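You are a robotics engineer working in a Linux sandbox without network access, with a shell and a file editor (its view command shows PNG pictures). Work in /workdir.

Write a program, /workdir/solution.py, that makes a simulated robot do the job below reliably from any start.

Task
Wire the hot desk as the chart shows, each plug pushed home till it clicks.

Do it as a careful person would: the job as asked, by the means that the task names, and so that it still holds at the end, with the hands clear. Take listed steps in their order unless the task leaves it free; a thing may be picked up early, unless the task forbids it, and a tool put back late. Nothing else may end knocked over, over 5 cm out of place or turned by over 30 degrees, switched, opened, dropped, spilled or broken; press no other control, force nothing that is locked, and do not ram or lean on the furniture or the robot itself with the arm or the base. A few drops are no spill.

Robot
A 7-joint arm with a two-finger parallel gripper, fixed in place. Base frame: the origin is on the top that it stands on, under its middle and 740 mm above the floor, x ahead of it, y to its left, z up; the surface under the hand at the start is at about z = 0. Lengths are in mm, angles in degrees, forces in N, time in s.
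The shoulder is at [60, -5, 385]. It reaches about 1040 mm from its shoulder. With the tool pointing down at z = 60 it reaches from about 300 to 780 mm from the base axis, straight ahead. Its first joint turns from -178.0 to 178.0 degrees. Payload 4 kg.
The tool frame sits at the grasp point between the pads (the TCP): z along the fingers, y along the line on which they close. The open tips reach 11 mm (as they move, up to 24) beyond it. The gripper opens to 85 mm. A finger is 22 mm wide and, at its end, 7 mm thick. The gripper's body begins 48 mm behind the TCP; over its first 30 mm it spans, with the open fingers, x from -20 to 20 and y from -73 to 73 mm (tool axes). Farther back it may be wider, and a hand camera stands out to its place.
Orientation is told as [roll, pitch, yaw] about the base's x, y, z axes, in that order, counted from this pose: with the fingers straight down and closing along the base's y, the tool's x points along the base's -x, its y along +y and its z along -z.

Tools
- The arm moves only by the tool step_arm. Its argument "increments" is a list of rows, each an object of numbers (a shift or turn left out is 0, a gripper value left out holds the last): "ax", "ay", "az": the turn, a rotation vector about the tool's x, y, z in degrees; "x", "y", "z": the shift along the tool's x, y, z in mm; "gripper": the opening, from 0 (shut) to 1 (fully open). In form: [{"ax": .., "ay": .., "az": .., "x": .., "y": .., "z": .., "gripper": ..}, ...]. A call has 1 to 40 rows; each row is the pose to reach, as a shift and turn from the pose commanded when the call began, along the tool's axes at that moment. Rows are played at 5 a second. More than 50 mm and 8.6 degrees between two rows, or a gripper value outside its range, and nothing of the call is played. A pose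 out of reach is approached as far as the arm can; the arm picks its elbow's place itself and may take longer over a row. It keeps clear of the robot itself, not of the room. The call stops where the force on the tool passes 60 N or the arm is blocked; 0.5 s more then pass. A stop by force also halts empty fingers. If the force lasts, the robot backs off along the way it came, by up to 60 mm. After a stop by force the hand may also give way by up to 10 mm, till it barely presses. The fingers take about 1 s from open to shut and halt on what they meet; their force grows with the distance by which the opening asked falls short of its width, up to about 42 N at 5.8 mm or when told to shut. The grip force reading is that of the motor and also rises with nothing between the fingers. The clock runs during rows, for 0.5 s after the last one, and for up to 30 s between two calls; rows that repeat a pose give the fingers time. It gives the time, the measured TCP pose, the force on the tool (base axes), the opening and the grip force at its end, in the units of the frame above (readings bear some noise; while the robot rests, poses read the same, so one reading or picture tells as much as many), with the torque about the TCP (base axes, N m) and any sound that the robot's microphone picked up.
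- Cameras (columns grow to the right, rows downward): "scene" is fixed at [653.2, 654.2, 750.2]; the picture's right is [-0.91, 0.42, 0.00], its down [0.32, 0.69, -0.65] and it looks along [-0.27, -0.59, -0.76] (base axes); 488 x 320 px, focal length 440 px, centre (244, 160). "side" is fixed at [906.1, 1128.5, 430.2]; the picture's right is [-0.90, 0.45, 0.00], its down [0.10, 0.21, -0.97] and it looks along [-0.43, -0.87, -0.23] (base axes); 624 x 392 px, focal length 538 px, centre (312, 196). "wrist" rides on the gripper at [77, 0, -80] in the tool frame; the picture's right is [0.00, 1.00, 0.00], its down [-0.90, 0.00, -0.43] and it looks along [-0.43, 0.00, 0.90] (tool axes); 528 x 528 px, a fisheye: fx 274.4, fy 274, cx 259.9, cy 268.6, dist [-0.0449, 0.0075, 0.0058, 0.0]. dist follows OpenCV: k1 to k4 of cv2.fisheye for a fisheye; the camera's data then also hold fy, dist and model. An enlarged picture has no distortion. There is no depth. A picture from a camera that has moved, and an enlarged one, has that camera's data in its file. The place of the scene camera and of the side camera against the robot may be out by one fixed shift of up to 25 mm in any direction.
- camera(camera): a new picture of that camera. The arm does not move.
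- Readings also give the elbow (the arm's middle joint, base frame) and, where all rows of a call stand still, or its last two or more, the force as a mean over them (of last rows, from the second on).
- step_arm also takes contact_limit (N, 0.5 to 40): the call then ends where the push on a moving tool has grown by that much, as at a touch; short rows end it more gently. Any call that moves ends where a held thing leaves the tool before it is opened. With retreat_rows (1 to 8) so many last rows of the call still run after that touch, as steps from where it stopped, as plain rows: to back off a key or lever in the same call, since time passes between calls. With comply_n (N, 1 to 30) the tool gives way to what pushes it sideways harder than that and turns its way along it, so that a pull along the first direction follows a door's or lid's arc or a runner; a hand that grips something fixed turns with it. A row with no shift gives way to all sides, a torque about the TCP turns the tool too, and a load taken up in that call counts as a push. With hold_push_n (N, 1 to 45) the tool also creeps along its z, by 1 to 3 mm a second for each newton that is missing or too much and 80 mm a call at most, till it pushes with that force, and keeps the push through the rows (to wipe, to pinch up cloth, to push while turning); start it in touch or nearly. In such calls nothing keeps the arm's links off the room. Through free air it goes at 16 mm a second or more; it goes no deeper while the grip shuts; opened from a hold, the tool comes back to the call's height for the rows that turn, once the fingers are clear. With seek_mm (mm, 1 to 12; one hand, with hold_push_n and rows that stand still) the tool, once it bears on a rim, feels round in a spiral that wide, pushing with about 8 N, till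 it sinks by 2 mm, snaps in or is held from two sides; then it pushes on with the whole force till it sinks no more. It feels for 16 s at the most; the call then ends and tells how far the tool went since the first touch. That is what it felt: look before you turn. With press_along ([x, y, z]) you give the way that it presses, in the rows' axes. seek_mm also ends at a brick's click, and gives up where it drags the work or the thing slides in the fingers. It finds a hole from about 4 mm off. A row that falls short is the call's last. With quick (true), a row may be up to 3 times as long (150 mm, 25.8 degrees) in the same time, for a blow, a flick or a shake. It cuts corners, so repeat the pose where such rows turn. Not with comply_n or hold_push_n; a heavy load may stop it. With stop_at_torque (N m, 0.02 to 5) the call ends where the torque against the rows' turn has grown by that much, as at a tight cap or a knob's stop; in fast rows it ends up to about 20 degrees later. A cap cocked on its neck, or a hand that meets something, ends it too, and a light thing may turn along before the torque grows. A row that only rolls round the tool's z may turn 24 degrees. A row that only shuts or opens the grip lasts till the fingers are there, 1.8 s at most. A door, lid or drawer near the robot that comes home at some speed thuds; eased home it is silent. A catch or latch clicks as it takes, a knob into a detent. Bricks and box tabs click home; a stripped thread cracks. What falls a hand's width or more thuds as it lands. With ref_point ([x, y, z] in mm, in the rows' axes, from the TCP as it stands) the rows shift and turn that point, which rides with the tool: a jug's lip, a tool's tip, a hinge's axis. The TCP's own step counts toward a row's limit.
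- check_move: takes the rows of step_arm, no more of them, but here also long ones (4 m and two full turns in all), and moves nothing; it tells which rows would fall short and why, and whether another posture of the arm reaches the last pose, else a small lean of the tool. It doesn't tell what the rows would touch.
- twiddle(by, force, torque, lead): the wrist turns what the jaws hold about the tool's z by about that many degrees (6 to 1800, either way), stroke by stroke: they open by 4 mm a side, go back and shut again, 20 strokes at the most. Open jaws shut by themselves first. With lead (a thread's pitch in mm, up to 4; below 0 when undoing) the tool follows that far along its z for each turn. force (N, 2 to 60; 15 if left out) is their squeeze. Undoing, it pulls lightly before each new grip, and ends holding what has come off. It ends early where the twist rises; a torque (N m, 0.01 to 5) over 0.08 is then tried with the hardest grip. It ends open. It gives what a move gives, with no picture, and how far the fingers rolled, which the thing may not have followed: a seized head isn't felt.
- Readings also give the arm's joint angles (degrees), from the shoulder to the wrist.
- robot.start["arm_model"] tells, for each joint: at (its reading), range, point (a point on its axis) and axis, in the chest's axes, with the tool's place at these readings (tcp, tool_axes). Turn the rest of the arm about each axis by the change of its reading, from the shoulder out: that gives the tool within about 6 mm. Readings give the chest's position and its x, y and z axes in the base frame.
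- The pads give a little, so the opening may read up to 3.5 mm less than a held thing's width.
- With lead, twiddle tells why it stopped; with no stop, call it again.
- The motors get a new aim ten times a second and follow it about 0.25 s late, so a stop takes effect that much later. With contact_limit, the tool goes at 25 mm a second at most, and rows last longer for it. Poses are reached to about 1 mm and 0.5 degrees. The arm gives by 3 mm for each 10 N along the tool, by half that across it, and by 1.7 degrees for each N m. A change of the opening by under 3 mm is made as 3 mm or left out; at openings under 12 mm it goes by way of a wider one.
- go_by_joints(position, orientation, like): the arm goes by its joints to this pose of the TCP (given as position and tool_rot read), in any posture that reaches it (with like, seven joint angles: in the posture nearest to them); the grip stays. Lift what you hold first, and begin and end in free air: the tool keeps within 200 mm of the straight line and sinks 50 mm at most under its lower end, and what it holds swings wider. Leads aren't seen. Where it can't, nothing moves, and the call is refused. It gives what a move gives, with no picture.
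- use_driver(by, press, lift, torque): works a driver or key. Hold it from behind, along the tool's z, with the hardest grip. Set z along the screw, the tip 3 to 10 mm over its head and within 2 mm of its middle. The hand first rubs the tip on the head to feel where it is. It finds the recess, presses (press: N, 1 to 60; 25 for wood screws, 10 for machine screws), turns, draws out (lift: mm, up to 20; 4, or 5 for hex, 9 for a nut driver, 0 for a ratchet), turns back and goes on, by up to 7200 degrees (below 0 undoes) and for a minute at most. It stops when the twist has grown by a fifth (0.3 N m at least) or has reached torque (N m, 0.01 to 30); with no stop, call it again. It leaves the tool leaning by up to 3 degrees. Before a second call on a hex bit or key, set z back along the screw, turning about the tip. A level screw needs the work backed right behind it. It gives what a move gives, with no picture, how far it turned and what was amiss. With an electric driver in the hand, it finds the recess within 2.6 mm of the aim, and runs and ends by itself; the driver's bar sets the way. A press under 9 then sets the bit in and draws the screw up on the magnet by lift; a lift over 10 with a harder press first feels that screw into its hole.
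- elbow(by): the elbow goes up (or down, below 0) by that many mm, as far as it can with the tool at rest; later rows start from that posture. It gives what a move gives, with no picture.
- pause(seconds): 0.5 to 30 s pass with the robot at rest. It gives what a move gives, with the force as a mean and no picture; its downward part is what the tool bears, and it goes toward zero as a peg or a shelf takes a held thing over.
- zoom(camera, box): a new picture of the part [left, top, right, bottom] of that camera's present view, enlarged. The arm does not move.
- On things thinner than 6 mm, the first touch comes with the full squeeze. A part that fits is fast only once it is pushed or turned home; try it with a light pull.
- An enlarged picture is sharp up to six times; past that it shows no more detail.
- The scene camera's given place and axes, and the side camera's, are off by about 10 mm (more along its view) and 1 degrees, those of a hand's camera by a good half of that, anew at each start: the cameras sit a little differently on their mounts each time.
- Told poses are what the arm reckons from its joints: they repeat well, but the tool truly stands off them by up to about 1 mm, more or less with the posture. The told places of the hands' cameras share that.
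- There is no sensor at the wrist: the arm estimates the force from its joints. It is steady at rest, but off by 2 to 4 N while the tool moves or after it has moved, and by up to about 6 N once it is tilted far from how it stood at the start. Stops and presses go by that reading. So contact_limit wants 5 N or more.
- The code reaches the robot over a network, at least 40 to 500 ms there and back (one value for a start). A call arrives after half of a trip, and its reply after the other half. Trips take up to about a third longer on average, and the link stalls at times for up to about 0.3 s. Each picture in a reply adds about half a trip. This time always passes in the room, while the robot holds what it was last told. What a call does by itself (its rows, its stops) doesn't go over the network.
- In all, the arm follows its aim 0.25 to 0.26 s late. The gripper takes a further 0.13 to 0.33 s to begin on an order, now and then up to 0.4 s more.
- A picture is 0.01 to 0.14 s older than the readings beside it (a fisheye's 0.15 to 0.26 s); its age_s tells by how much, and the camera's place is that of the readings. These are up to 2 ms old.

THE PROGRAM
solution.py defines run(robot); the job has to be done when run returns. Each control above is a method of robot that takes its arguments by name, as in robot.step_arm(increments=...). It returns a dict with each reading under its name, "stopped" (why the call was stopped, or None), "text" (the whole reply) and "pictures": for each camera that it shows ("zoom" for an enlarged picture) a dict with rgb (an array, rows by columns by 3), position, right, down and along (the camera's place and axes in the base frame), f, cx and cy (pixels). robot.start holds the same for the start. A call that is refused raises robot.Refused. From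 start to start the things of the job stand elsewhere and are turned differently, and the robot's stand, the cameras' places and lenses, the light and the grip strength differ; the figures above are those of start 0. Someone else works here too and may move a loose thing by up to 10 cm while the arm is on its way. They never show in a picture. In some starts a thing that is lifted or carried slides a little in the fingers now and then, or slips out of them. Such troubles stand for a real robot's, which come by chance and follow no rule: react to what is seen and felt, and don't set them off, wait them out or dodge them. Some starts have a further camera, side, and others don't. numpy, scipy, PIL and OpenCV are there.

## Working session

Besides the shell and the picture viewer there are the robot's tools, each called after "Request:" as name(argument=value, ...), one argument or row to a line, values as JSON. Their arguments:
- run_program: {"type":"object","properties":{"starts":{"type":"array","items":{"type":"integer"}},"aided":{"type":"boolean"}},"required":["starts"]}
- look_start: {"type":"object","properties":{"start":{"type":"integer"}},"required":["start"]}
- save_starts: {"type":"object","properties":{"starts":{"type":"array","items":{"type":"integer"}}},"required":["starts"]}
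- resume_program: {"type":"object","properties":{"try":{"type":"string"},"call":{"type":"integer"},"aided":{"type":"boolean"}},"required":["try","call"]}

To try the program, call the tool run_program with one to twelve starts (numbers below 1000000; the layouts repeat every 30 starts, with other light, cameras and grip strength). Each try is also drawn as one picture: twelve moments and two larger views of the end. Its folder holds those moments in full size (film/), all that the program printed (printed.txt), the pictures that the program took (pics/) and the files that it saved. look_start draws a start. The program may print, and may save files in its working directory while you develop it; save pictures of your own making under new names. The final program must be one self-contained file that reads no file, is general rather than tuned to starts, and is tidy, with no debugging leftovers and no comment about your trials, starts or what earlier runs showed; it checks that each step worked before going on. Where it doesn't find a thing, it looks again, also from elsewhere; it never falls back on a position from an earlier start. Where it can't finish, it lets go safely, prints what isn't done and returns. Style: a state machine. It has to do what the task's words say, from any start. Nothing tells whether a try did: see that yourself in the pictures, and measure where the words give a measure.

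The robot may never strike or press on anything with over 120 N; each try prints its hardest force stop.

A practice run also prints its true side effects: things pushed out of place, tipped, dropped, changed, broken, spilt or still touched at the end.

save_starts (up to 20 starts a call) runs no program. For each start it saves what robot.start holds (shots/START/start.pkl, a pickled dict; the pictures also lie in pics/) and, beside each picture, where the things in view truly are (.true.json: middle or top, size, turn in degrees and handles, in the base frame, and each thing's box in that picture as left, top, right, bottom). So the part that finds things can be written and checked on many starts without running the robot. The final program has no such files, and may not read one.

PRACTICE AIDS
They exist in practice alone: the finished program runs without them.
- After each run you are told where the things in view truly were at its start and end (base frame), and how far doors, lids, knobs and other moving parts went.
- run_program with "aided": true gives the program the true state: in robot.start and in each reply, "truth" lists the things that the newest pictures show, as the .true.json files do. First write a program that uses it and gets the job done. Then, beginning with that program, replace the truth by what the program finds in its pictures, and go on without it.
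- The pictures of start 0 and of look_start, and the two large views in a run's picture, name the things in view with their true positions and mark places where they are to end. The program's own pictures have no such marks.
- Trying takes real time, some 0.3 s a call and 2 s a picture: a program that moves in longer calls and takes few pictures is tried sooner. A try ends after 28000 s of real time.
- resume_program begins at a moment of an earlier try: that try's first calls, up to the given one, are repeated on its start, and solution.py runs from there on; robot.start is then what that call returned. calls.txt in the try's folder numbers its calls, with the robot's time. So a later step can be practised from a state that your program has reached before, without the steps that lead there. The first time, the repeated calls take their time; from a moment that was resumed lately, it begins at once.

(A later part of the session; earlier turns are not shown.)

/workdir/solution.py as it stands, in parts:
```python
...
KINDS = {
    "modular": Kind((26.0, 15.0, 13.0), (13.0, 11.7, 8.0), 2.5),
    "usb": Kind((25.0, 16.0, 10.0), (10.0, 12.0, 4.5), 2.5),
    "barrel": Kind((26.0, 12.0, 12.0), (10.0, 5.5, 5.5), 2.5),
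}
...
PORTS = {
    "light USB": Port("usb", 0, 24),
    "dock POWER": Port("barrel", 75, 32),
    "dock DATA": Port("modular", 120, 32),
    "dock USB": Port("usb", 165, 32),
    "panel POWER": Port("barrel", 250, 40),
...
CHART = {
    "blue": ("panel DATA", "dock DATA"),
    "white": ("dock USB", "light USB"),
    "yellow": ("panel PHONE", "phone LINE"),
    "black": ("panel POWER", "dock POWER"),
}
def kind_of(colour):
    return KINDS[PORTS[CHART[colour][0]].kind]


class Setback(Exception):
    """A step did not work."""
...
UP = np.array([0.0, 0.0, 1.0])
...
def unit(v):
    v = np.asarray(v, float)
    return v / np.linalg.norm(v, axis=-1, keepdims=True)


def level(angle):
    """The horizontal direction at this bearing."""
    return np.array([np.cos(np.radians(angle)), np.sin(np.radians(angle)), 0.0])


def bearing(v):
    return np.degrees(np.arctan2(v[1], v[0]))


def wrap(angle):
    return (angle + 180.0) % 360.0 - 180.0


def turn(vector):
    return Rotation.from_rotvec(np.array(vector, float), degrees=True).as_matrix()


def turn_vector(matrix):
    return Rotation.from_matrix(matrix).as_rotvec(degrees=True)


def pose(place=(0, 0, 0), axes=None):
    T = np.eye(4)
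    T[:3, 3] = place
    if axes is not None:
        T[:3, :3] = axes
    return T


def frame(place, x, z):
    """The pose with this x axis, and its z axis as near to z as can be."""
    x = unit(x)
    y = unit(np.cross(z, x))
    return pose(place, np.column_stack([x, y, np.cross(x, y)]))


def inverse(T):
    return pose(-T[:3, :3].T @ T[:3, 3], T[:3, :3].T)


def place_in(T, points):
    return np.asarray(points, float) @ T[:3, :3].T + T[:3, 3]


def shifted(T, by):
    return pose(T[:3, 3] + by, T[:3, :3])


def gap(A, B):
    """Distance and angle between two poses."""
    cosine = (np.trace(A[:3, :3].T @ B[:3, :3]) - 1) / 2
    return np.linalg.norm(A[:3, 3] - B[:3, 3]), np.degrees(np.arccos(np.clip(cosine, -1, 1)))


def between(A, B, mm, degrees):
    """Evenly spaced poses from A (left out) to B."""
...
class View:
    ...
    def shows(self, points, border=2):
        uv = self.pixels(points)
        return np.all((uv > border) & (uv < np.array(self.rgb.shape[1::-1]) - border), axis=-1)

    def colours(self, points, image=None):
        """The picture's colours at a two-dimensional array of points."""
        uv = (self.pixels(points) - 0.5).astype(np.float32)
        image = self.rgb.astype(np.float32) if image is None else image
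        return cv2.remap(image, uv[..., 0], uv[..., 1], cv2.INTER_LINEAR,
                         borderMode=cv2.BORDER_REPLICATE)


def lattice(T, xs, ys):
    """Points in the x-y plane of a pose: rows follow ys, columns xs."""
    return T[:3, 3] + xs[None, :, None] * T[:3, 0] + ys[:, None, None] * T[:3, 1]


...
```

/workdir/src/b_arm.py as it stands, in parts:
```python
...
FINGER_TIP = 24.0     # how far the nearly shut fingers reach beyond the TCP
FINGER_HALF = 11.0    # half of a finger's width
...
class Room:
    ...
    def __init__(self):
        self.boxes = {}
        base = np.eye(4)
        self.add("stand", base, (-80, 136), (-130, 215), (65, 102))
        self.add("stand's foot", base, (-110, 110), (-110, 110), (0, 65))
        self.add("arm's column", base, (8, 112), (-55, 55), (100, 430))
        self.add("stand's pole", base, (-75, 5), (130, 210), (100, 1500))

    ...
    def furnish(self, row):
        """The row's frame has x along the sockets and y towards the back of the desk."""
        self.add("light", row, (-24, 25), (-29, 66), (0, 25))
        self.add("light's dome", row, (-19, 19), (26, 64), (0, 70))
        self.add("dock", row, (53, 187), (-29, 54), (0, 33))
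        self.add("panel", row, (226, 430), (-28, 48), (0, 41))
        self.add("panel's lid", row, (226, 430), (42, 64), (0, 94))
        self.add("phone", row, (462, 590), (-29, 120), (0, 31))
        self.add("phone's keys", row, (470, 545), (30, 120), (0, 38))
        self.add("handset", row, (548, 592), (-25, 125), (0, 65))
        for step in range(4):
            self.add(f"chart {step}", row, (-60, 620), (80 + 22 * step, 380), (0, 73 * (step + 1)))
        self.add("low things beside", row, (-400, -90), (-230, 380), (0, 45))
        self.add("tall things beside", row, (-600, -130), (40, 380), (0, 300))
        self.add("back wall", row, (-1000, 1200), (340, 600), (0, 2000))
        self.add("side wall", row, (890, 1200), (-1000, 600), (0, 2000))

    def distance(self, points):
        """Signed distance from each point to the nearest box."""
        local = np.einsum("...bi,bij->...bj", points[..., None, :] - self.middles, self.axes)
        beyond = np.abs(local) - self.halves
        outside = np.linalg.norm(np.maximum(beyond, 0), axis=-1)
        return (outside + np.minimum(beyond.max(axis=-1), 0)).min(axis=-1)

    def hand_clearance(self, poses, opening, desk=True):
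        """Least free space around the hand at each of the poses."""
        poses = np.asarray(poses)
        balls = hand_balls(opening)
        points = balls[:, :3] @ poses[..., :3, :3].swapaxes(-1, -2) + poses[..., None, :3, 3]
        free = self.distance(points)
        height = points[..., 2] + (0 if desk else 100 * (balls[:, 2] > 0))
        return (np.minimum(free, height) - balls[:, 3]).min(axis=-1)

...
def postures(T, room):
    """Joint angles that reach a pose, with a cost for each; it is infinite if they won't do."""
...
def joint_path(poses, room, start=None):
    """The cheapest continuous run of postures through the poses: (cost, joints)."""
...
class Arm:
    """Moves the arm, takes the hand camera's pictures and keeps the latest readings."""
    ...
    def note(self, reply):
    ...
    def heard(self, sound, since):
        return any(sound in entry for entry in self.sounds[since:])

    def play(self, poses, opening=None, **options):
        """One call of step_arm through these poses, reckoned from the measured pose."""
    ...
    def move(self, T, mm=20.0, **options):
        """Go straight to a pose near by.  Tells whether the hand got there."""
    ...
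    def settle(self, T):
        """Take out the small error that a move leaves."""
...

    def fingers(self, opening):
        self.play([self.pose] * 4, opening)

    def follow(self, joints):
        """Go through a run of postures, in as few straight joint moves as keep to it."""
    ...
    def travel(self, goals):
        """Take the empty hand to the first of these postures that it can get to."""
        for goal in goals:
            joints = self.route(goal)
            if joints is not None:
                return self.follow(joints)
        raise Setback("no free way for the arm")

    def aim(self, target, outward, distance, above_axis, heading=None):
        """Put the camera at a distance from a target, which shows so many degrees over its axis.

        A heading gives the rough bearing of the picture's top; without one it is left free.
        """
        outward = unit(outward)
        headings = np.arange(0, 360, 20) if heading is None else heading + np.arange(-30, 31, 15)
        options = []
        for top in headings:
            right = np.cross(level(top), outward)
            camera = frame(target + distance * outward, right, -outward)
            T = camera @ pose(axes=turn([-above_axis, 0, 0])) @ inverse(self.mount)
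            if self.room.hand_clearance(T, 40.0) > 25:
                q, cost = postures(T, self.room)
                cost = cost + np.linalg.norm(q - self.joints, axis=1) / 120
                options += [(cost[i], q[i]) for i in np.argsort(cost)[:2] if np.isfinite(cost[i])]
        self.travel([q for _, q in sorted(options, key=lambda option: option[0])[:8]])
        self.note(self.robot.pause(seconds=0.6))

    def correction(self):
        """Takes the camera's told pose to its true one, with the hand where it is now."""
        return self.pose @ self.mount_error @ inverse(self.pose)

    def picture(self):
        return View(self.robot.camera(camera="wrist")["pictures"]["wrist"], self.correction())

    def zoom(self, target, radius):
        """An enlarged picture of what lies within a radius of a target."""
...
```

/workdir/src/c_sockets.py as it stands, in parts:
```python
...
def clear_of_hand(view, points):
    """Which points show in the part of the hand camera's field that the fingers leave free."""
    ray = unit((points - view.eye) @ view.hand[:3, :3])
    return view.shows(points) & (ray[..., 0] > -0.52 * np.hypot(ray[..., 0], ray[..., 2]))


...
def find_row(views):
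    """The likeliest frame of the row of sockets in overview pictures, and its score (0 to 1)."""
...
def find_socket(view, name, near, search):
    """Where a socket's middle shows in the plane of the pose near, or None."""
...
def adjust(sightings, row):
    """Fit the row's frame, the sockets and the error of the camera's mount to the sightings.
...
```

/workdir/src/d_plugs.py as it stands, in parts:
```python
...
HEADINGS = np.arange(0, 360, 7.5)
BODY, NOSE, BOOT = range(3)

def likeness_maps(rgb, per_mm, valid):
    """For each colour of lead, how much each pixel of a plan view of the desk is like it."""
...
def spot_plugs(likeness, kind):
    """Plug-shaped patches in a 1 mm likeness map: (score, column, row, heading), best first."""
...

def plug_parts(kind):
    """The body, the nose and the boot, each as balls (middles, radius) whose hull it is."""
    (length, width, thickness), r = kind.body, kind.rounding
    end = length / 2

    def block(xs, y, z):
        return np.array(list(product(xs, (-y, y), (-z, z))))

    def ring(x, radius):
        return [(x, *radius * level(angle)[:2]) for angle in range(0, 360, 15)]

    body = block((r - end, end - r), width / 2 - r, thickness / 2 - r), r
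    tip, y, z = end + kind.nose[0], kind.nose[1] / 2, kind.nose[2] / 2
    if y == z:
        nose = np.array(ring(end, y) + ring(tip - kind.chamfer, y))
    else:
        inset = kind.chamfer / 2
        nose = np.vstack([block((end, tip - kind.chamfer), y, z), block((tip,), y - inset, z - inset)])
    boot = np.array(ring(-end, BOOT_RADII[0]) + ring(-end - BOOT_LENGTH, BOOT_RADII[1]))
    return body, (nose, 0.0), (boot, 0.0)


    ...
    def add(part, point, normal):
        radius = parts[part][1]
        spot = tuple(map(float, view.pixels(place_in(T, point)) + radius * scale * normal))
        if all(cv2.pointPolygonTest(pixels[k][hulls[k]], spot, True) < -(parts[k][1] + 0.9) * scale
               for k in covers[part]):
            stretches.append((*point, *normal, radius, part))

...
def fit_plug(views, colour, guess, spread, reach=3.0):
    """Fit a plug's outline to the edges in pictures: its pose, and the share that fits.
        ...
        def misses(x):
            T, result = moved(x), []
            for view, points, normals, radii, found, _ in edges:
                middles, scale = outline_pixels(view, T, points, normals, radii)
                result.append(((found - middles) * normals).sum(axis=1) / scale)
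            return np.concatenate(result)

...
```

```bash
cd /workdir && python3 - <<'E'
s=open('src/b_arm.py').read()
a=s.index('    def aim(self'); b=s.index('    def correction')
s=s[:a]+'''    def aim(self, target, outwards, distance, above_axis, headings=None, near=None):
        """Put the camera at a distance from a target, which shows so many degrees over its axis.

        The outward directions come in order of preference.  Headings are the allowed bearings
        of the picture's top.  The posture keeps close to the joint angles near.
        """
        headings = np.arange(0, 360, 20) if headings is None else headings
        near = self.joints if near is None else near
        options = []
        for rank, outward in enumerate(unit(outwards)):
            if len(options) > 12 or self.room.blocks(target, target + distance * outward):
                continue
            for top in headings:
                camera = frame(target + distance * outward, np.cross(level(top), outward), -outward)
                T = camera @ pose(axes=turn([-above_axis, 0, 0])) @ inverse(self.mount)
                q, cost = postures(T, self.room)
                if np.isfinite(cost).any() and self.room.hand_clearance(T, 40.0) > 25:
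                    cost = cost + np.linalg.norm(q - near, axis=1) / 120 + 0.7 * rank
                    options += [(cost[i], q[i]) for i in np.argsort(cost)[:2] if cost[i] < np.inf]
        self.travel([q for _, q in sorted(options, key=lambda option: option[0])[:10]])
        self.rest()

    def rest(self):
        self.note(self.robot.pause(seconds=0.6))

'''+s[b:]
s=s.replace('''    def hand_clearance(self''','''    def blocks(self, target, eye):
        """Whether a box stands in the line of sight."""
        return self.distance(np.linspace(target + 30 * unit(eye - target), eye, 20)).min() < 0

    def hidden(self, eye, plane, xs, ys):
        """Which points of a lattice lie in or behind a box, as seen from the eye."""
        mask = np.zeros((len(ys), len(xs)), np.uint8)
        signs = np.array(list(product((-1, 1), repeat=3)))
        eye = place_in(inverse(plane), eye)
        for axes, middle, half in self.boxes.values():
            corners = place_in(inverse(plane), middle + (signs * half) @ axes.T)
            if corners[:, 2].max() > 0:
                heights = np.clip(corners[:, 2:], 0, 0.9 * eye[2])
                shadow = eye[:2] + (corners[:, :2] - eye[:2]) * eye[2] / (eye[2] - heights)
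                shadow = (shadow - [xs[0], ys[0]]) / (xs[1] - xs[0])
                cv2.fillConvexPoly(mask, cv2.convexHull(shadow.astype(np.int32)), 1)
        return mask > 0

    def hand_clearance(self''')
s=s.replace('''self.add("stand", base, (-80, 136), (-130, 215), (65, 102))''','''self.add("stand", base, (-75, 133), (-126, 214), (67, 102))''')
s=s.replace('''self.add("stand's foot", base, (-110, 110), (-110, 110), (0, 65))''','''for angle in (0, 30, 60):
            self.add(f"stand's foot {angle}", pose(axes=turn([0, 0, angle])),
                     (-88, 88), (-88, 88), (0, 67))''')
s=s.replace('''(-75, 5), (130, 210), (100, 1500))''','''(-85, -10), (122, 198), (100, 1500))''')
s=s.replace('''        self.add("low things beside", row, (-400, -90), (-230, 380), (0, 45))
''','''        self.add("low things beside", row, (-400, -90), (-230, 380), (0, 45))
''')
s=s.replace('''    def fingers(self, opening):
        self.play([self.pose] * 4, opening)''','''    def fingers(self, opening):
        self.play([self.pose] * 5, opening)''')
open('src/b_arm.py','w').write(s)
E
cat > src/e_plan.py <<'E'
# ------------------------------------------------------------------ planning a pick and a carry

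CORD_REACH = 330.0    # how far a plug may go from the socket that holds its other end
CARRY_HEIGHT = 125.0
HOVER = 1.5           # the gap between a plug's tip and the socket before the push

# Where a plug is to go: the poses that will do, and the socket if it is one.
Goal = namedtuple("Goal", "poses socket")
# A way to take a plug: the tool's pose, the finger gap to come with, the width to expect.
Grasp = namedtuple("Grasp", "tool opening width")


def rolled(T, angle):
    return T @ pose(axes=turn([angle, 0, 0]))


def grip_pose(angle, below):
    """The tool's pose in a plug's frame.

    The fingers slant forward by the angle from the -z axis, and their lower corner lies so far
    below the plug's axis.  The nose stays free, and the camera looks down on it.
    """
    c, s, _ = level(angle)
    axes = np.column_stack([(c, 0, s), (0, -1, 0), (s, 0, -c)])
    corner = np.array([10 - 2 * FINGER_HALF * c, 0, -below])
    return pose(corner - axes @ (-FINGER_HALF, 0, FINGER_TIP), axes)


def upright_face(T):
    """A plug's pose, rolled so that its uppermost face is z; and whether that is a narrow one."""
    quarter = max(range(4), key=lambda k: rolled(T, 90 * k)[2, 2])
    return rolled(T, 90 * quarter), quarter % 2 == 1


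def lying_grasps(T, kind, space):
    """Ways to take a lying plug, best first.

    The space is the free width on its left and right: up to any cord, and up to any thick thing.
    """
    face, narrow = upright_face(T)
    width, height = kind.body[:0:-1] if narrow else kind.body[1:]
    if abs(face[2, 1]) < 0.3:
        face = frame(face[:3, 3], face[:3, 0], UP)
    deep = min(space[0]) > 10.5
    left, right = np.clip(np.array(space[0 if deep else 1]) - 8.5, 2.5, 7.0)
    below = height / 2 - (1.5 if deep else 5.0)
    straight = [(angle, 0, 0) for angle in (55, 60, 48, 42)]
    askew = [(angle, side * swing, side * sign * lean) for angle in (55, 45, 30, 10)
             for swing, lean in ((0, 0), (14, 0), (0, 14), (14, 14), (0, 24))
             for side in (-1, 1) for sign in (-1, 1)]
    for angle, swing, lean in dict.fromkeys(straight + askew):
        opening = width + left + right + 26 * level(abs(swing))[1] + height * level(abs(lean))[1]
        raised = (opening / 2 + 4) * level(abs(lean))[1]
        aside = pose((0, (left - right) / 2, raised), turn([0, 0, swing]) @ turn([lean, 0, 0]))
        yield Grasp(face @ aside @ grip_pose(angle, below), opening, width)


def standing_grasps(T, kind):
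    """Ways to take a plug that stands in a socket."""
    for angle, quarter in product((60, 75, 90, 50), range(4)):
        c, s, _ = level(angle)
        width = kind.body[1 + quarter % 2]
        grip = grip_pose(angle, FINGER_HALF * s + 6 * c)
        yield Grasp(rolled(T, 90 * quarter) @ grip, width + 16, width)


def held_pose(plug, tool):
    """The pose that a plug takes in the tool's frame once the fingers have squared it."""
    T = inverse(tool) @ plug
    axes = T[:3, :3]
    across = max((sign * axes[:, k] for sign in (-1, 1) for k in (1, 2)), key=lambda v: v[1])
    axis = np.cross(across, (0, 1, 0))
    return pose(T[:3, 3] * (1, 0, 1), Rotation.from_rotvec(
        axis / max(np.linalg.norm(axis), 1e-9) * np.arccos(min(across[1], 1))).as_matrix() @ axes)


def backed(tool, back, up):
    return shifted(tool, up * UP - back * tool[:3, 2])


def chain(keys, mm=30, degrees=10):
    """Closely spaced poses through these."""
    return keys[:1] + [T for A, B in zip(keys, keys[1:]) for T in between(A, B, mm, degrees)]


def carry_ways(start, end, closing, front):
    """Runs of plug poses from start to end, each with a penalty.

    The plug swings round the vertical in front of the devices and tips over before or after.
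    The closing axis of the fingers is given in the plug's frame.
    """
    short = wrap(bearing(end[:3, :3] @ closing) - bearing(start[:3, :3] @ closing))
    for swing, penalty in ((short, 0), (short - np.copysign(360, short), 6)):
        tipping = turn_vector((turn([0, 0, swing]) @ start[:3, :3]).T @ end[:3, :3])
        tips = (0.3, 0.6, 0.0) if abs(swing) < 150 else (0.0, 0.3)
        for out, tip, height in product((130, 60, 210), tips, (CARRY_HEIGHT, CARRY_HEIGHT + 70)):
            def key(place, z, swung, tipped):
                return np.array([*place[:2], z, swung, tipped])

            a, b = start[:3, 3], end[:3, 3]
            keys = [key(a, a[2], 0, 0), key(a, max(a[2], height - 30), 0, tip / 2),
                    key(b + out * front, height, 1, tip), key(b, max(b[2], CARRY_HEIGHT), 1, 1)]
            units = np.array([35, 35, 35, 12 / max(abs(swing), 1), 12 / max(np.linalg.norm(tipping), 1)])
            steps = np.vstack([np.linspace(p, q, 2 + int(np.abs((q - p) / units).max()))[1:]
                               for p, q in zip(keys, keys[1:])])
            yield penalty, [pose(k[:3], turn([0, 0, k[3] * swing]) @ start[:3, :3] @ turn(k[4] * tipping))
                            for k in steps]


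def plan_carry(room, front, lead_in, hold, end, anchor, joints=None):
    """The postures for taking a held plug from the last tool pose of lead_in to above its end.

    Returns (cost, postures of lead_in, postures of the carry), or None.
    """
    to_tool = inverse(hold)
    start, above = lead_in[-1] @ hold, pose((*end[:2, 3], max(end[2, 3], CARRY_HEIGHT)), end[:3, :3])
    descent = [T @ to_tool for T in between(above, end, 30, 10)]
    if (joint_path(descent, room)[1] is None or room.hand_clearance(descent, 30.0, False).min() < 1
            or joint_path(lead_in, room, joints)[1] is None):
        return None
    best = None
    for penalty, plugs in carry_ways(start, end, hold[1, :3], front):
        if best and best[0] < 0.6 * len(plugs) + penalty:
            break
        if anchor is not None:
            taut = np.linalg.norm([T[:3, 3] - anchor for T in [start] + plugs], axis=1)
            if taut.max() > max(CORD_REACH, taut[0] + 10):
                continue
        tools = [T @ to_tool for T in plugs]
        free = room.hand_clearance(tools, 16.0)
        if np.any(free < np.minimum(6 + 5 * np.arange(len(tools)), 18)):
            continue
        cost, path = joint_path(lead_in + tools + descent, room, joints)
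        if path is not None and (best is None or cost + penalty < best[0]):
            best = (cost + penalty, path[:len(lead_in)], path[len(lead_in):-len(descent)])
    return best

E
cat > src/f_job.py <<'E'
# ------------------------------------------------------------------ the state machine

class Plug:
    """A plug that is not home yet: lying, or standing loose in a socket."""

    def __init__(self, colour, T, socket=None, clutter=0.0):
        self.colour, self.kind, self.pose = colour, kind_of(colour), T
        self.socket, self.clutter = socket, clutter
        self.space = ((20.0, 20.0), (20.0, 20.0))


class Job:
    """Each state is a method that does one step, checks it and returns the next state."""

    MOST_SETBACKS = 24

    def __init__(self, robot):
        self.arm = Arm(robot)
        self.room = self.arm.room
        self.row = self.front = self.sockets = None
        self.home = set()        # the sockets whose plugs have clicked in
        self.loose = []          # the plugs last seen lying on the desk
        self.failures = []       # the places where taking a plug did not work
        self.plug = None         # the plug being worked on
        self.goal = self.grasp = self.end = None
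        self.hold = None         # the plug's pose in the tool's frame while it is held

    def run(self):
        state, setbacks = self.find_devices, 0
        while state and setbacks < self.MOST_SETBACKS:
            log('>', state.__name__)  # DEV
            try:
                state = state()
            except (Setback, self.arm.robot.Refused) as trouble:
                print(f"{state.__name__}: {trouble}")
                state, setbacks = self.recover, setbacks + 1
        if state:
            self.give_up()
        missing = [f"{colour} lead at {socket}" for colour, ends in CHART.items()
                   for socket in ends if socket not in self.home]
        print("Not done: " + ", ".join(missing) if missing else "All plugs are home.")

    # ---- the sockets

    def find_devices(self):
        """Look down on the desk from several places until the row of sockets shows."""
        arm, views = self.arm, []
        arm.move(shifted(arm.pose, max(0, 400 - arm.pose[2, 3]) * UP), mm=40, opening=30)
        for direction, top in ((22, 22), (40, 130), (0, 270), (-25, 0), (65, 65)):
            target = 540 * level(direction)
            try:
                arm.aim(target, [UP, UP - 0.2 * level(direction)], 520, 20, top + np.arange(-30, 31, 15))
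            except Setback:
                continue
            views += [arm.zoom(target + side * arm.pose[:3, 1], 270) for side in (-170, 170)]
            score, self.row = find_row(views)
            log('row', score, self.row[:3, 3], bearing(self.row[:3, 0]), arm.joints)  # DEV
            if score > 0.6:
                self.room.furnish(self.row)
                self.front = -self.row[:3, 1]
                return self.measure_sockets
        self.row = None
        raise Setback("the sockets are not in sight")

    def measure_sockets(self):
        """Sight the sockets from several sides, which also calibrates the camera's mount."""
        arm, row, sightings = self.arm, self.row, []
        arm.mount_error = np.eye(4)
        looks = [(150, (0, -0.25, 1), 90), (380, (0, -0.6, 1), 90), (380, (-0.3, -0.1, 1), 0),
                 (150, (0.2, -0.2, 1), 180), (280, (0, -0.3, 1), 270), (80, (0, -0.6, 1), 45),
                 (420, (-0.5, -0.3, 1), 45), (250, (0, -0.1, 1), 135)]
        seen_from = 0
        for along, outward, top in looks:
            headings = bearing(row[:3, 0]) + top + np.arange(-30, 31, 15)
            try:
                arm.aim(place_in(row, (along, 0, 35)), [row[:3, :3] @ outward], 340, 14, headings)
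            except Setback:
                continue
            count = len(sightings)
            for middle, radius in ((82, 110), (325, 105), (490, 60)):
                if abs(middle - along) < 220:
                    sightings += sight_sockets(arm.zoom(place_in(row, (middle, 0, 35)), radius), row)
            seen_from += len(sightings) > count + 1
            log('cal', along, len(sightings) - count)  # DEV
            if seen_from >= 4 and len({sighting[0] for sighting in sightings}) >= len(PORTS) - 1:
                break
        if seen_from < 3:
            self.row = None
            raise Setback("the sockets do not show well enough")
        arm.mount_error, self.row, places, misses = adjust(sightings, row)
        log('miss', np.median(misses), misses.max(), 'row', self.row[:3, 3], bearing(self.row[:3, 0]))  # DEV
        if np.median(misses) > 0.6:
            self.row = None
            raise Setback("the sightings of the sockets disagree")
        self.sockets = dict(zip(PORTS, places))
        self.front = -self.row[:3, 1]
        self.room.furnish(self.row)
        return self.survey

    def seat(self, socket, depth, roll=0):
        """The pose of a plug whose tip is so deep in a socket."""
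        kind = KINDS[PORTS[socket].kind]
        height = kind.body[0] / 2 + kind.nose[0] - depth
        return rolled(frame(self.sockets[socket] + height * UP, -UP, self.front), roll)

    def socket_goal(self, socket):
        rolls = range(0, 360, 30) if PORTS[socket].kind == "barrel" else (0, 180)
        return Goal([self.seat(socket, -HOVER, roll) for roll in rolls], socket)

    def open_sockets(self, colour):
        return [socket for socket in CHART[colour] if socket not in self.home]

    def anchor(self, colour):
        """Where the lead is held fast, if one of its plugs is home."""
        filled = [socket for socket in CHART[colour] if socket in self.home]
        return self.sockets[filled[0]] + 40 * UP if filled else None

    # ---- choosing a plug

    def plan_view(self, view, plane, xs, ys):
        """Likeness maps of a lattice of points, without what hand and devices hide."""
        points = lattice(plane, xs, ys)
        valid = clear_of_hand(view, points) & ~self.room.hidden(view.eye, plane, xs, ys)
        if valid.mean() < 0.02:
            return dict.fromkeys(CHART, np.zeros(valid.shape, np.float32))
        return likeness_maps(view.colours(points), 1 / (xs[1] - xs[0]), valid)

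    def survey(self):
        """Find the plugs that lie on the desk."""
        arm, row = self.arm, self.row
        if len(self.home) == 2 * len(CHART):
            return self.verify
        plane, xs, ys = row @ pose((0, 0, 9)), np.arange(-150.0, 780), np.arange(-470.0, 60)
        lengthwise = bearing(self.front) + np.array([0, 20, -20, 180, 160, 200])
        looks = [(290, (70, 290, 510), 200), (520, (520,), 260), (80, (80,), 260), (300, (300,), 260)]
        spots = []
        for above, targets, radius in looks:
            outwards = [UP, UP - 0.2 * row[:3, 0], UP + 0.2 * row[:3, 0], UP - 0.4 * row[:3, 0]]
            try:
                arm.aim(place_in(row, (above, -180, 0)), outwards, 480, 22,
                        lengthwise if len(targets) > 1 else None)
            except Setback:
                continue
            for along in targets:
                view = arm.zoom(place_in(row, (along, -180, 0)), radius)
                maps = self.plan_view(view, plane, xs, ys)
                for colour in CHART:
                    for score, x, y, heading in spot_plugs(maps[colour], kind_of(colour)):
                        T = plane @ pose((xs[x], ys[y], 0), turn([0, 0, heading]))
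                        clutter = clutter_round(maps, colour, x, y, heading)
                        spots.append((score, Plug(colour, T, clutter=clutter)))
            self.loose, sure = [], 0
            for score, plug in sorted(spots, key=lambda spot: -spot[0]):
                same = [other.pose for other in self.loose if other.colour == plug.colour]
                if (len(same) < len(self.open_sockets(plug.colour))
                        and all(gap(T, plug.pose)[0] > 20 for T in same)):
                    self.loose.append(plug)
                    sure += score > 0.78
                    log('  spot', plug.colour, round(float(score), 2), place_in(inverse(row), plug.pose[:3, 3])[:2].round(), round(wrap(bearing(plug.pose[:3, 0]) - bearing(row[:3, 0]))), round(float(plug.clutter), 2))  # DEV
            if sure == 2 * len(CHART) - len(self.home):
                break
        if not self.loose:
            raise Setback("no loose plug is in sight")
        return self.choose

    def within_reach(self, socket):
        """Whether a plug taken from the desk can go into this socket without a change of grip."""
        return any(postures(self.seat(socket, depth) @ grip_pose(55, 5), self.room)[1].min() < 0.9
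                   for depth in (0,))

    def goals(self, plug):
        """Where to take a plug, best first: its socket, or one where the grip can be changed."""
        ends = self.open_sockets(plug.colour)
        awkward = sorted((s for s in ends if not self.within_reach(s)), key=lambda s: PORTS[s].along)
        if plug.socket:
            return [self.socket_goal(socket) for socket in awkward[:1] or
                    sorted(ends, key=lambda socket: socket != plug.socket)]
        if awkward:
            free = [s for s, port in PORTS.items() if port.kind == PORTS[ends[0]].kind
                    and s not in self.home and self.within_reach(s)]
            free.sort(key=lambda s: abs(PORTS[s].along - PORTS[awkward[0]].along))
            return [self.socket_goal(socket)._replace(socket=(socket,)) for socket in free]
        pointing = plug.pose[:3, 0] @ self.row[:3, 0]
        return [self.socket_goal(s) for s in sorted(ends, key=lambda s: -pointing * PORTS[s].along)]

    def plan(self, plug, goals):
        """Choose a grasp and a goal for a plug; returns the posture to begin with, or None."""
        grasps = (standing_grasps(plug.pose, plug.kind) if plug.socket
                  else lying_grasps(plug.pose, plug.kind, plug.space))
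        grasps = [g for g in grasps if self.room.hand_clearance(g.tool, g.opening, False) > 1.5]
        for goal in goals:
            options = []
            for grasp in grasps:
                hold = held_pose(plug.pose, grasp.tool)
                lead_in = chain([self.approach(plug, grasp), grasp.tool, self.lifted(plug, grasp.tool)])
                if self.room.hand_clearance(lead_in, grasp.opening, False).min() < 1:
                    continue
                for end in sorted(goal.poses, key=lambda T: (T @ inverse(hold))[:3, 0] @ -self.front)[:5]:
                    way = plan_carry(self.room, self.front, lead_in, hold, end, self.anchor(plug.colour))
                    if way:
                        options.append((way[0], grasp, end, way[1][0]))
                        break
                if options and (not plug.socket or len(options) > 3):
                    break
            if options:
                cost, self.grasp, self.end, joints = min(options, key=lambda option: option[0])
                self.plug, self.goal = plug, goal
                log('  plan', plug.colour, goal.socket, round(cost, 1), 'tool z', self.row[:3, :3].T @ self.grasp.tool[:3, 2], joints.round())  # DEV
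                return joints
        return None

    @staticmethod
    def approach(plug, grasp):
        return backed(grasp.tool, 45, 0) if plug.socket else backed(grasp.tool, 20, 25)

    @staticmethod
    def lifted(plug, tool):
        return backed(tool, 0, 45) if plug.socket else backed(tool, 20, 45)

    def choose(self):
        """Take the plug that lies freest, finishing a lead that is half in."""
        def difficulty(plug):
            ends = self.open_sockets(plug.colour)
            tried = sum(np.linalg.norm(plug.pose[:3, 3] - place) < 30 for place in self.failures)
            wanted = self.goals(plug)
            awkward = [s for s in ends if not self.within_reach(s)]
            wrong_end = bool(awkward) and len(ends) == 2 and (
                plug.pose[:3, 0] @ self.row[:3, 0] * (PORTS[awkward[0]].along - np.mean([PORTS[s].along for s in ends])) < 0)
            return (6 * plug.clutter + 2 * tried + len(ends) - 0.8 * bool(awkward) + 0.4 * wrong_end
                    + (plug.pose[:3, 3] - self.row[:3, 3]) @ self.front / 500)

        for plug in sorted(self.loose, key=difficulty):
            self.posture = self.plan(plug, self.goals(plug))
            if self.posture is not None:
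                return self.inspect
            log('  no plan', plug.colour, plug.pose[:3, 3])  # DEV
        raise Setback("no plug can be taken to its socket")

    # ---- taking a plug

    def inspect(self):
        """Measure the plug from near by, and see how much room the fingers have."""
        arm, plug = self.arm, self.plug
        self.failures.append(plug.pose[:3, 3])
        if plug.socket:
            side = self.row[:3, 0]
            arm.aim(plug.pose[:3, 3], [self.front + UP + k * side for k in (0, -0.5, 0.5, -1)], 230, 10,
                    near=self.posture)
            self.views = [arm.zoom(plug.pose[:3, 3], 40)]
            plug.pose, share = fit_plug(self.views, plug.colour, plug.pose, (2, 2, 1, 2, 3, 6))
        else:
            ahead, side = plug.pose[:3, 0], plug.pose[:3, 1]
            arm.aim(plug.pose[:3, 3], [UP - k * ahead for k in (0.15, 0.4, -0.2, 0.7)], 250, 10,
                    near=self.posture)
            view = arm.zoom(plug.pose[:3, 3], 55)
            plane, span = pose((*plug.pose[:2, 3], 9)), np.arange(-75.0, 76)
            spots = spot_plugs(self.plan_view(view, plane, span, span)[plug.colour], plug.kind)
            if not spots:
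                raise Setback(f"the {plug.colour} plug is no longer there")
            _, x, y, heading = min(spots, key=lambda spot: np.hypot(span[spot[1]], span[spot[2]]))
            plug.pose = fit_plug([view], plug.colour, plane @ pose((span[x], span[y], -2), turn([0, 0, heading])),
                                 (3, 3, 1.5, 3, 3, 8))[0]
            ahead, side = unit(plug.pose[:3, 0] * (1, 1, 0)), unit(plug.pose[:3, 1] * (1, 1, 0))
            maps = self.plan_view(view, frame((*plug.pose[:2, 3], 5), ahead, UP), SPAN, SPAN)
            plug.space = free_widths(maps, plug.kind)
            side = side * np.sign(side @ self.front)
            arm.aim(plug.pose[:3, 3], [UP + j * side - k * ahead for k in (0.15, 0.6) for j in (0.55, -0.55)],
                    250, 10, near=self.posture)
            self.views = [view, arm.zoom(plug.pose[:3, 3], 40)]
            plug.pose, share = fit_plug(self.views, plug.colour, plug.pose, (3, 3, 4, 15, 10, 5), 4.0)
        log('  inspect', plug.colour, round(share, 2), plug.pose[:3, 3], 'pitch/roll', np.degrees(np.arcsin(plug.pose[2, :2])), np.round(plug.space, 1).tolist())  # DEV
        dump('inspect', self.views, plug.colour, plug.pose)  # DEV
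        if share < 0.45:
            raise Setback(f"the {plug.colour} plug does not show clearly")
        self.posture = self.plan(plug, self.goals(plug))
        if self.posture is None:
            raise Setback(f"the {plug.colour} plug cannot be taken as it lies")
        return self.take

    def take(self):
        """Bring the fingers round the plug and shut them."""
        arm, plug, grasp = self.arm, self.plug, self.grasp
        before = self.approach(plug, grasp)
        arm.fingers(grasp.opening)
        arm.travel([self.posture])
        arm.settle(before)
        arm.rest()
        view = arm.zoom(plug.pose[:3, 3], 35)
        spread = (1, 2, 2, 3, 3, 3) if plug.socket else (3, 3, 0.3, 1, 0.5, 3)
        found, share = fit_plug([view], plug.colour, plug.pose, spread)
        log('  last look', round(share, 2), (inverse(plug.pose) @ found)[:3, 3], turn_vector((inverse(plug.pose) @ found)[:3, :3]))  # DEV
        dump('last', [view], plug.colour, found)  # DEV
        if share < 0.4:
            raise Setback(f"the {plug.colour} plug has moved")
        tool = shifted(grasp.tool, found[:3, 3] - plug.pose[:3, 3])
        plug.pose = found
        arm.move(backed(tool, 3, 4) if not plug.socket else backed(tool, 6, 0), contact_limit=12)
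        if arm.stopped or not arm.move(tool, contact_limit=10):
            raise Setback("the fingers met something beside the plug")
        arm.fingers(0)
        log('  shut', arm.opening, grasp.width, arm.force)  # DEV
        if abs(arm.opening - grasp.width + 0.5) > 2.2:
            arm.fingers(grasp.opening)
            raise Setback(f"the fingers did not close on the {plug.colour} plug alone")
        self.hold = held_pose(plug.pose, arm.pose)
        arm.move(self.lifted(plug, arm.pose))
        self.check_hold()
        return self.carry

    def check_hold(self):
        """See that the plug is still in the fingers, and where."""
        arm, plug = self.arm, self.plug
        arm.rest()
        expected = arm.pose @ self.hold
        view = arm.zoom(place_in(expected, (4, 0, 0)), 30)
        narrow = abs(self.hold[1, 2]) > 0.7
        found, share = fit_plug([view], plug.colour, expected,
                                (3, 3, 0.5, 1, 1, 6) if narrow else (3, 0.5, 3, 1, 6, 1))
        change = inverse(expected) @ found
        log('  hold', round(arm.opening, 1), round(share, 2), change[:3, 3], turn_vector(change[:3, :3]))  # DEV
        dump('hold', [view], plug.colour, found, expected)  # DEV
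        if arm.opening < self.grasp.width - 4:
            self.hold = None
            raise Setback(f"the {plug.colour} plug has slipped out")

    def carry(self):
        """Take the plug to just above its goal."""
        arm = self.arm
        way = plan_carry(self.room, self.front, [arm.pose], self.hold, self.end,
                         self.anchor(self.plug.colour), arm.joints)
        if way is None:
            raise Setback("no free way for the plug")
        arm.follow(way[2])
        if not arm.move(shifted(self.end, 12 * UP) @ inverse(self.hold), contact_limit=15):
            raise Setback("something is in the way above the socket")
        self.check_hold()
        return self.insert

    # ---- plugging in

    def depth(self, socket):
        """How deep the held plug's tip is in a socket, by the arm's readings."""
        kind = self.plug.kind
        tip = place_in(self.arm.pose @ self.hold, (kind.body[0] / 2 + kind.nose[0], 0, 0))
        return self.sockets[socket][2] - tip[2]

    def insert(self):
        arm, plug = self.arm, self.plug
        parking = isinstance(self.goal.socket, tuple)
        socket = self.goal.socket[0] if parking else self.goal.socket
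        arm.settle(self.end @ inverse(self.hold))
        since = len(arm.sounds)
        arm.play([arm.pose] * 10, hold_push_n=6 if parking else 24, seek_mm=5,
                 press_along=(-arm.pose[2, :3]).tolist())
        depth = self.depth(socket)
        log('  push', socket, round(depth, 1), arm.sounds[since:], (inverse(self.end) @ arm.pose @ self.hold)[1:3, 3], str(arm.stopped)[:70])  # DEV
        if parking and depth > 4:
            self.plug = Plug(plug.colour, arm.pose @ self.hold, socket)
        elif not parking and arm.heard("snap", since):
            self.home.add(socket)
            self.plug = None
        else:
            raise Setback(f"the {plug.colour} plug did not go into {socket}")
        return self.release

    def release(self):
        arm = self.arm
        arm.fingers(self.grasp.width + 14)
        self.hold = None
        arm.move(backed(arm.pose, 60, 0), contact_limit=12)
        arm.move(backed(arm.pose, 20, max(0, arm.CORD_HEIGHT + 30 - arm.pose[2, 3])), contact_limit=12)
        if self.plug is None:
            return self.survey
        self.posture = self.plan(self.plug, self.goals(self.plug))
        if self.posture is None:
            raise Setback("the parked plug cannot be taken again")
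        return self.inspect

    def verify(self):
        return None

    def recover(self):
        return None

    def give_up(self):
        pass


def run(robot):
    Job(robot).run()
E
cat >> src/c_sockets.py <<'E'

def sight_sockets(view, row):
    """The sightings of all the sockets that show in a picture."""
    sightings = []
    for name, port in PORTS.items():
        near = row @ pose((port.along, 0, port.height))
        place = find_socket(view, name, near, 16) if view.shows(near[:3, 3]) else None
        if place is not None:
            sightings.append((name, view.hand, view.eye, unit(place - view.eye)))
    return sightings

E
python3 - <<'E'
s=open('/workdir/src/d_plugs.py').read()
s=s.replace('''def plug_parts(kind):''','''def clutter_round(maps, colour, column, row, heading):
    """How much of the room that the fingers need round a plug is taken by other leads."""
    width = kind_of(colour).body[1]
    spots = lattice(pose((column, row, 0), turn([0, 0, heading])),
                    np.arange(-14.0, 15), np.arange(-width / 2 - 12, width / 2 + 13))
    others = np.max([likeness for name, likeness in maps.items() if name != colour], axis=0)
    return ndimage.map_coordinates(others, [spots[..., 1], spots[..., 0]], order=1).mean()


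def free_widths(maps, kind):
    """The free width left and right of a plug: up to any cord, and up to any thick thing.

    The maps cover SPAN by SPAN, in the plug's frame.
    """
    step = SPAN[1] - SPAN[0]
    side = kind.body[1] / 2

    def opened(mm):
        disc = cv2.getStructuringElement(cv2.MORPH_ELLIPSE, (int(mm / step) | 1,) * 2)
        return np.max([cv2.morphologyEx(m, cv2.MORPH_OPEN, disc) for m in maps.values()], axis=0) > 0.6

    def widths(taken, back, front):
        beside = taken[:, (SPAN > back) & (SPAN < front)].any(axis=1)
        return [(sign * SPAN[beside & (sign * SPAN > side + 2)] - side).min(initial=20.0)
                for sign in (1, -1)]

    return widths(opened(2.5), -11, 4), widths(opened(8), -18, 9)


def plug_parts(kind):''').replace('''BODY, NOSE''','''SPAN = np.arange(-55.0, 55.1, 0.5)
BODY, NOSE''',1)
open('/workdir/src/d_plugs.py','w').write(s)
E
cat > src/dev_log.py <<'E'

import pickle, time
np.set_printoptions(precision=2, suppress=True, linewidth=200)
_n = [0]
def log(*a):
    print(f'[{time.process_time():.0f}]', *a, flush=True)
def dump(tag, views, colour, *poses):
    _n[0] += 1
    pickle.dump((tag, [v.__dict__ for v in views], colour, poses), open(f'd{_n[0]:03d}_{tag}.pkl', 'wb'))
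E
cat > build.sh <<'E'
#!/bin/bash
cd /workdir
if [ "$1" = final ]; then cat src/[a-z]_*.py | grep -v '# DEV$' > solution.py; else cat src/[a-z]_*.py src/dev_log.py $1 > solution.py; fi
python3 -m py_compile solution.py && wc -l solution.py
E
chmod +x build.sh; ./build.sh
```

```text
1428 solution.py
```

Request:
run_program(
  starts=[0,21],
)

```text
start 0: the program ran to its end; ended at 83 s after 41 calls; force stops 0; side effects: none; picture: runs/012_start0/film.png
truly, at the start (base frame, mm): blue lead middle [346.0, 177.0, 4.0]; blue plug middle [464.0, 339.0, 7.0], turned -42.0 degrees; blue plug middle [229.0, 15.0, 7.0], turned 138.0 degrees; white lead middle [369.0, 186.0, 2.0]; white plug middle [540.0, 286.0, 5.0], turned -54.0 degrees; white plug middle [202.0, 82.0, 5.0], turned 132.0 degrees; yellow lead middle [311.0, -13.0, 3.0]; yellow plug middle [416.0, 160.0, 7.0], turned -31.0 degrees; yellow plug middle [207.0, -187.0, 7.0], turned 149.0 degrees; black lead middle [469.0, 100.0, 3.0]; black plug middle [598.0, 254.0, 6.0], turned -40.0 degrees; black plug middle [340.0, -54.0, 6.0], turned 140.0 degrees; wiring chart middle [678.0, -80.0, 140.0], turned -137.0 degrees; thumb nut middle [728.0, 424.0, 7.0], turned 45.0 degrees; corner brush middle [677.0, 476.0, 11.0], turned 45.0 degrees
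truly, at the end (base frame, mm): blue lead middle [346.0, 177.0, 4.0]; blue plug middle [464.0, 339.0, 7.0], turned -42.0 degrees; blue plug middle [229.0, 15.0, 7.0], turned 138.0 degrees; white lead middle [369.0, 186.0, 2.0]; white plug middle [540.0, 286.0, 5.0], turned -54.0 degrees; white plug middle [202.0, 82.0, 5.0], turned 132.0 degrees; yellow lead middle [311.0, -13.0, 3.0]; yellow plug middle [416.0, 160.0, 7.0], turned -31.0 degrees; yellow plug middle [207.0, -187.0, 7.0], turned 149.0 degrees; black lead middle [469.0, 100.0, 3.0]; black plug middle [598.0, 254.0, 6.0], turned -40.0 degrees; black plug middle [340.0, -54.0, 6.0], turned 140.0 degrees
[1] > find_devices
[1] row 0.71827304 [706.11 231.59   0.  ] -134.50000000000003 [-14.2  17.2 -44.   86.5  10.1  76.3  22.2]
[1] > measure_sockets
[1] cal 150 6
[1] cal 380 5
[2] cal 380 4
[2] cal 150 5
[2] miss 0.0834798193971574 0.11434910228100428 row [706.33 234.63  -0.2 ] -134.89993494722282
[2] > survey
[3]   spot black 0.99 [462. -58.] 8 0.06
[3]   spot yellow 0.98 [648. -58.] 15 0.02
[3]   spot yellow 0.98 [ 260. -154.] -165 0.02
[3]   spot black 0.97 [ 64. -94.] -172 0.0
[3]   spot blue 0.97 [  98. -248.] -172 0.05
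[3]   spot blue 0.97 [ 490. -186.] 0 0.05
[3]   spot white 0.89 [  74. -156.] 172 0.0
[3]   spot white 0.89 [ 462. -252.] -8 0.04
[3] > choose
[3]   plan yellow ('panel PHONE',) 10.6 tool z [ 0.76  0.35 -0.56] [  4.  73. -18. 135.  75.  62. 127.]
[3] > inspect
[4]   inspect yellow 0.68 [ 207.12 -184.6     8.09] pitch/roll [ 0.52 -4.44] [[20.0, 20.0], [20.0, 20.0]]
[4]   plan yellow ('panel PHONE',) 13.7 tool z [ 0.73  0.39 -0.57] [  3.  76. -22. 137.  80.  66. 139.]
[4] > take
take: no free way for the arm
[4] > recover
Not done: blue lead at panel DATA, blue lead at dock DATA, white lead at dock USB, white lead at light USB, yellow lead at panel PHONE, yellow lead at phone LINE, black lead at panel POWER, black lead at dock POWER

start 21: the program ran to its end; ended at 134 s after 70 calls; force stops 0; side effects: none; picture: runs/012_start21/film.png
truly, at the start (base frame, mm): blue lead middle [567.0, 210.0, 3.0]; blue plug middle [366.0, 188.0, 7.0], turned 96.0 degrees; blue plug middle [768.0, 232.0, 7.0], turned -84.0 degrees; white lead middle [434.0, 268.0, 3.0]; white plug middle [242.0, 324.0, 5.0], turned 74.0 degrees; white plug middle [626.0, 212.0, 6.0], turned -107.0 degrees; yellow lead middle [663.0, 290.0, 3.0]; yellow plug middle [461.0, 304.0, 8.0], turned 85.0 degrees; yellow plug middle [866.0, 286.0, 7.0], turned -90.0 degrees; black lead middle [566.0, 295.0, 3.0]; black plug middle [368.0, 267.0, 7.0], turned 102.0 degrees; black plug middle [765.0, 318.0, 6.0], turned -83.0 degrees
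truly, at the end (base frame, mm): blue lead middle [567.0, 210.0, 3.0]; blue plug middle [366.0, 188.0, 7.0], turned 96.0 degrees; blue plug middle [768.0, 232.0, 7.0], turned -84.0 degrees; white lead middle [434.0, 268.0, 3.0]; white plug middle [242.0, 324.0, 5.0], turned 74.0 degrees; white plug middle [626.0, 212.0, 6.0], turned -107.0 degrees; yellow lead middle [591.0, 381.0, 78.0]; yellow plug middle [452.0, 302.0, 7.0], turned 113.0 degrees; yellow plug middle [685.0, 385.0, 58.0], turned -179.0 degrees; black lead middle [566.0, 295.0, 3.0]; black plug middle [368.0, 267.0, 7.0], turned 101.0 degrees; black plug middle [765.0, 318.0, 6.0], turned -82.0 degrees; wiring chart middle [460.0, 568.0, 140.0], turned 0.0 degrees
[1] > find_devices
[2] row 0.8761341 [282.05 387.24   0.  ] -1.0000000000000029 [ 20.9  13.9 -14.1  86.3   7.1  76.2 -43.8]
[2] > measure_sockets
[2] cal 150 9
[2] cal 380 5
[2] cal 380 4
[2] cal 150 5
[2] miss 0.04947154541926202 0.11417616601719399 row [286.18 384.45   0.92] 0.006135831564866862
[2] > survey
[3]   spot yellow 1.0 [ 578. -100.] 0 0.04
[3]   spot blue 0.98 [ 482. -154.] 8 0.08
[3]   spot black 0.97 [  84. -118.] -165 0.01
[3]   spot blue 0.97 [  82. -198.] -173 0.07
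[3]   spot yellow 0.97 [178. -80.] 172 0.12
[3]   spot black 0.97 [480. -66.] 8 0.01
[3]   spot white 0.95 [-48. -60.] 165 0.02
[3]   spot white 0.95 [ 342. -174.] -15 0.19
[3] > choose
[4]   plan yellow ('panel SPARE',) 6.3 tool z [ 0.82 -0.   -0.57] [  19.   76.  -20.   69.  126.   38. -129.]
[4] > inspect
[4]   inspect yellow 0.91 [864.43 285.22   6.96] pitch/roll [0.04 1.25] [[2.5, 20.0], [20.0, 20.0]]
[4]   plan yellow ('panel SPARE',) 6.2 tool z [ 0.82 -0.   -0.57] [  19.   76.  -20.   69.  125.   39. -129.]
[4] > take
[4]   last look 0.92 [ 0.41  0.59 -0.22] [-0.71  0.02  0.13]
[4]   shut 15.0 15.0 [-0.53 -0.69  3.21]
[4]   hold 15.0 0.7 [ 0.01 -0.81 -0.46] [1.88 3.95 1.44]
[4] > carry
[5]   hold 15.0 0.72 [-1.69  0.1  -0.38] [1.73 4.01 1.93]
[5] > insert
[5]   push panel SPARE 8.9 [] [-1.12  0.4 ] stopped in row 10: it sank and bears again, or is held from two sides;
[5] > release
release: the parked plug cannot be taken again
[5] > recover
Not done: blue lead at panel DATA, blue lead at dock DATA, white lead at dock USB, white lead at light USB, yellow lead at panel PHONE, yellow lead at phone LINE, black lead at panel POWER, black lead at dock POWER
```

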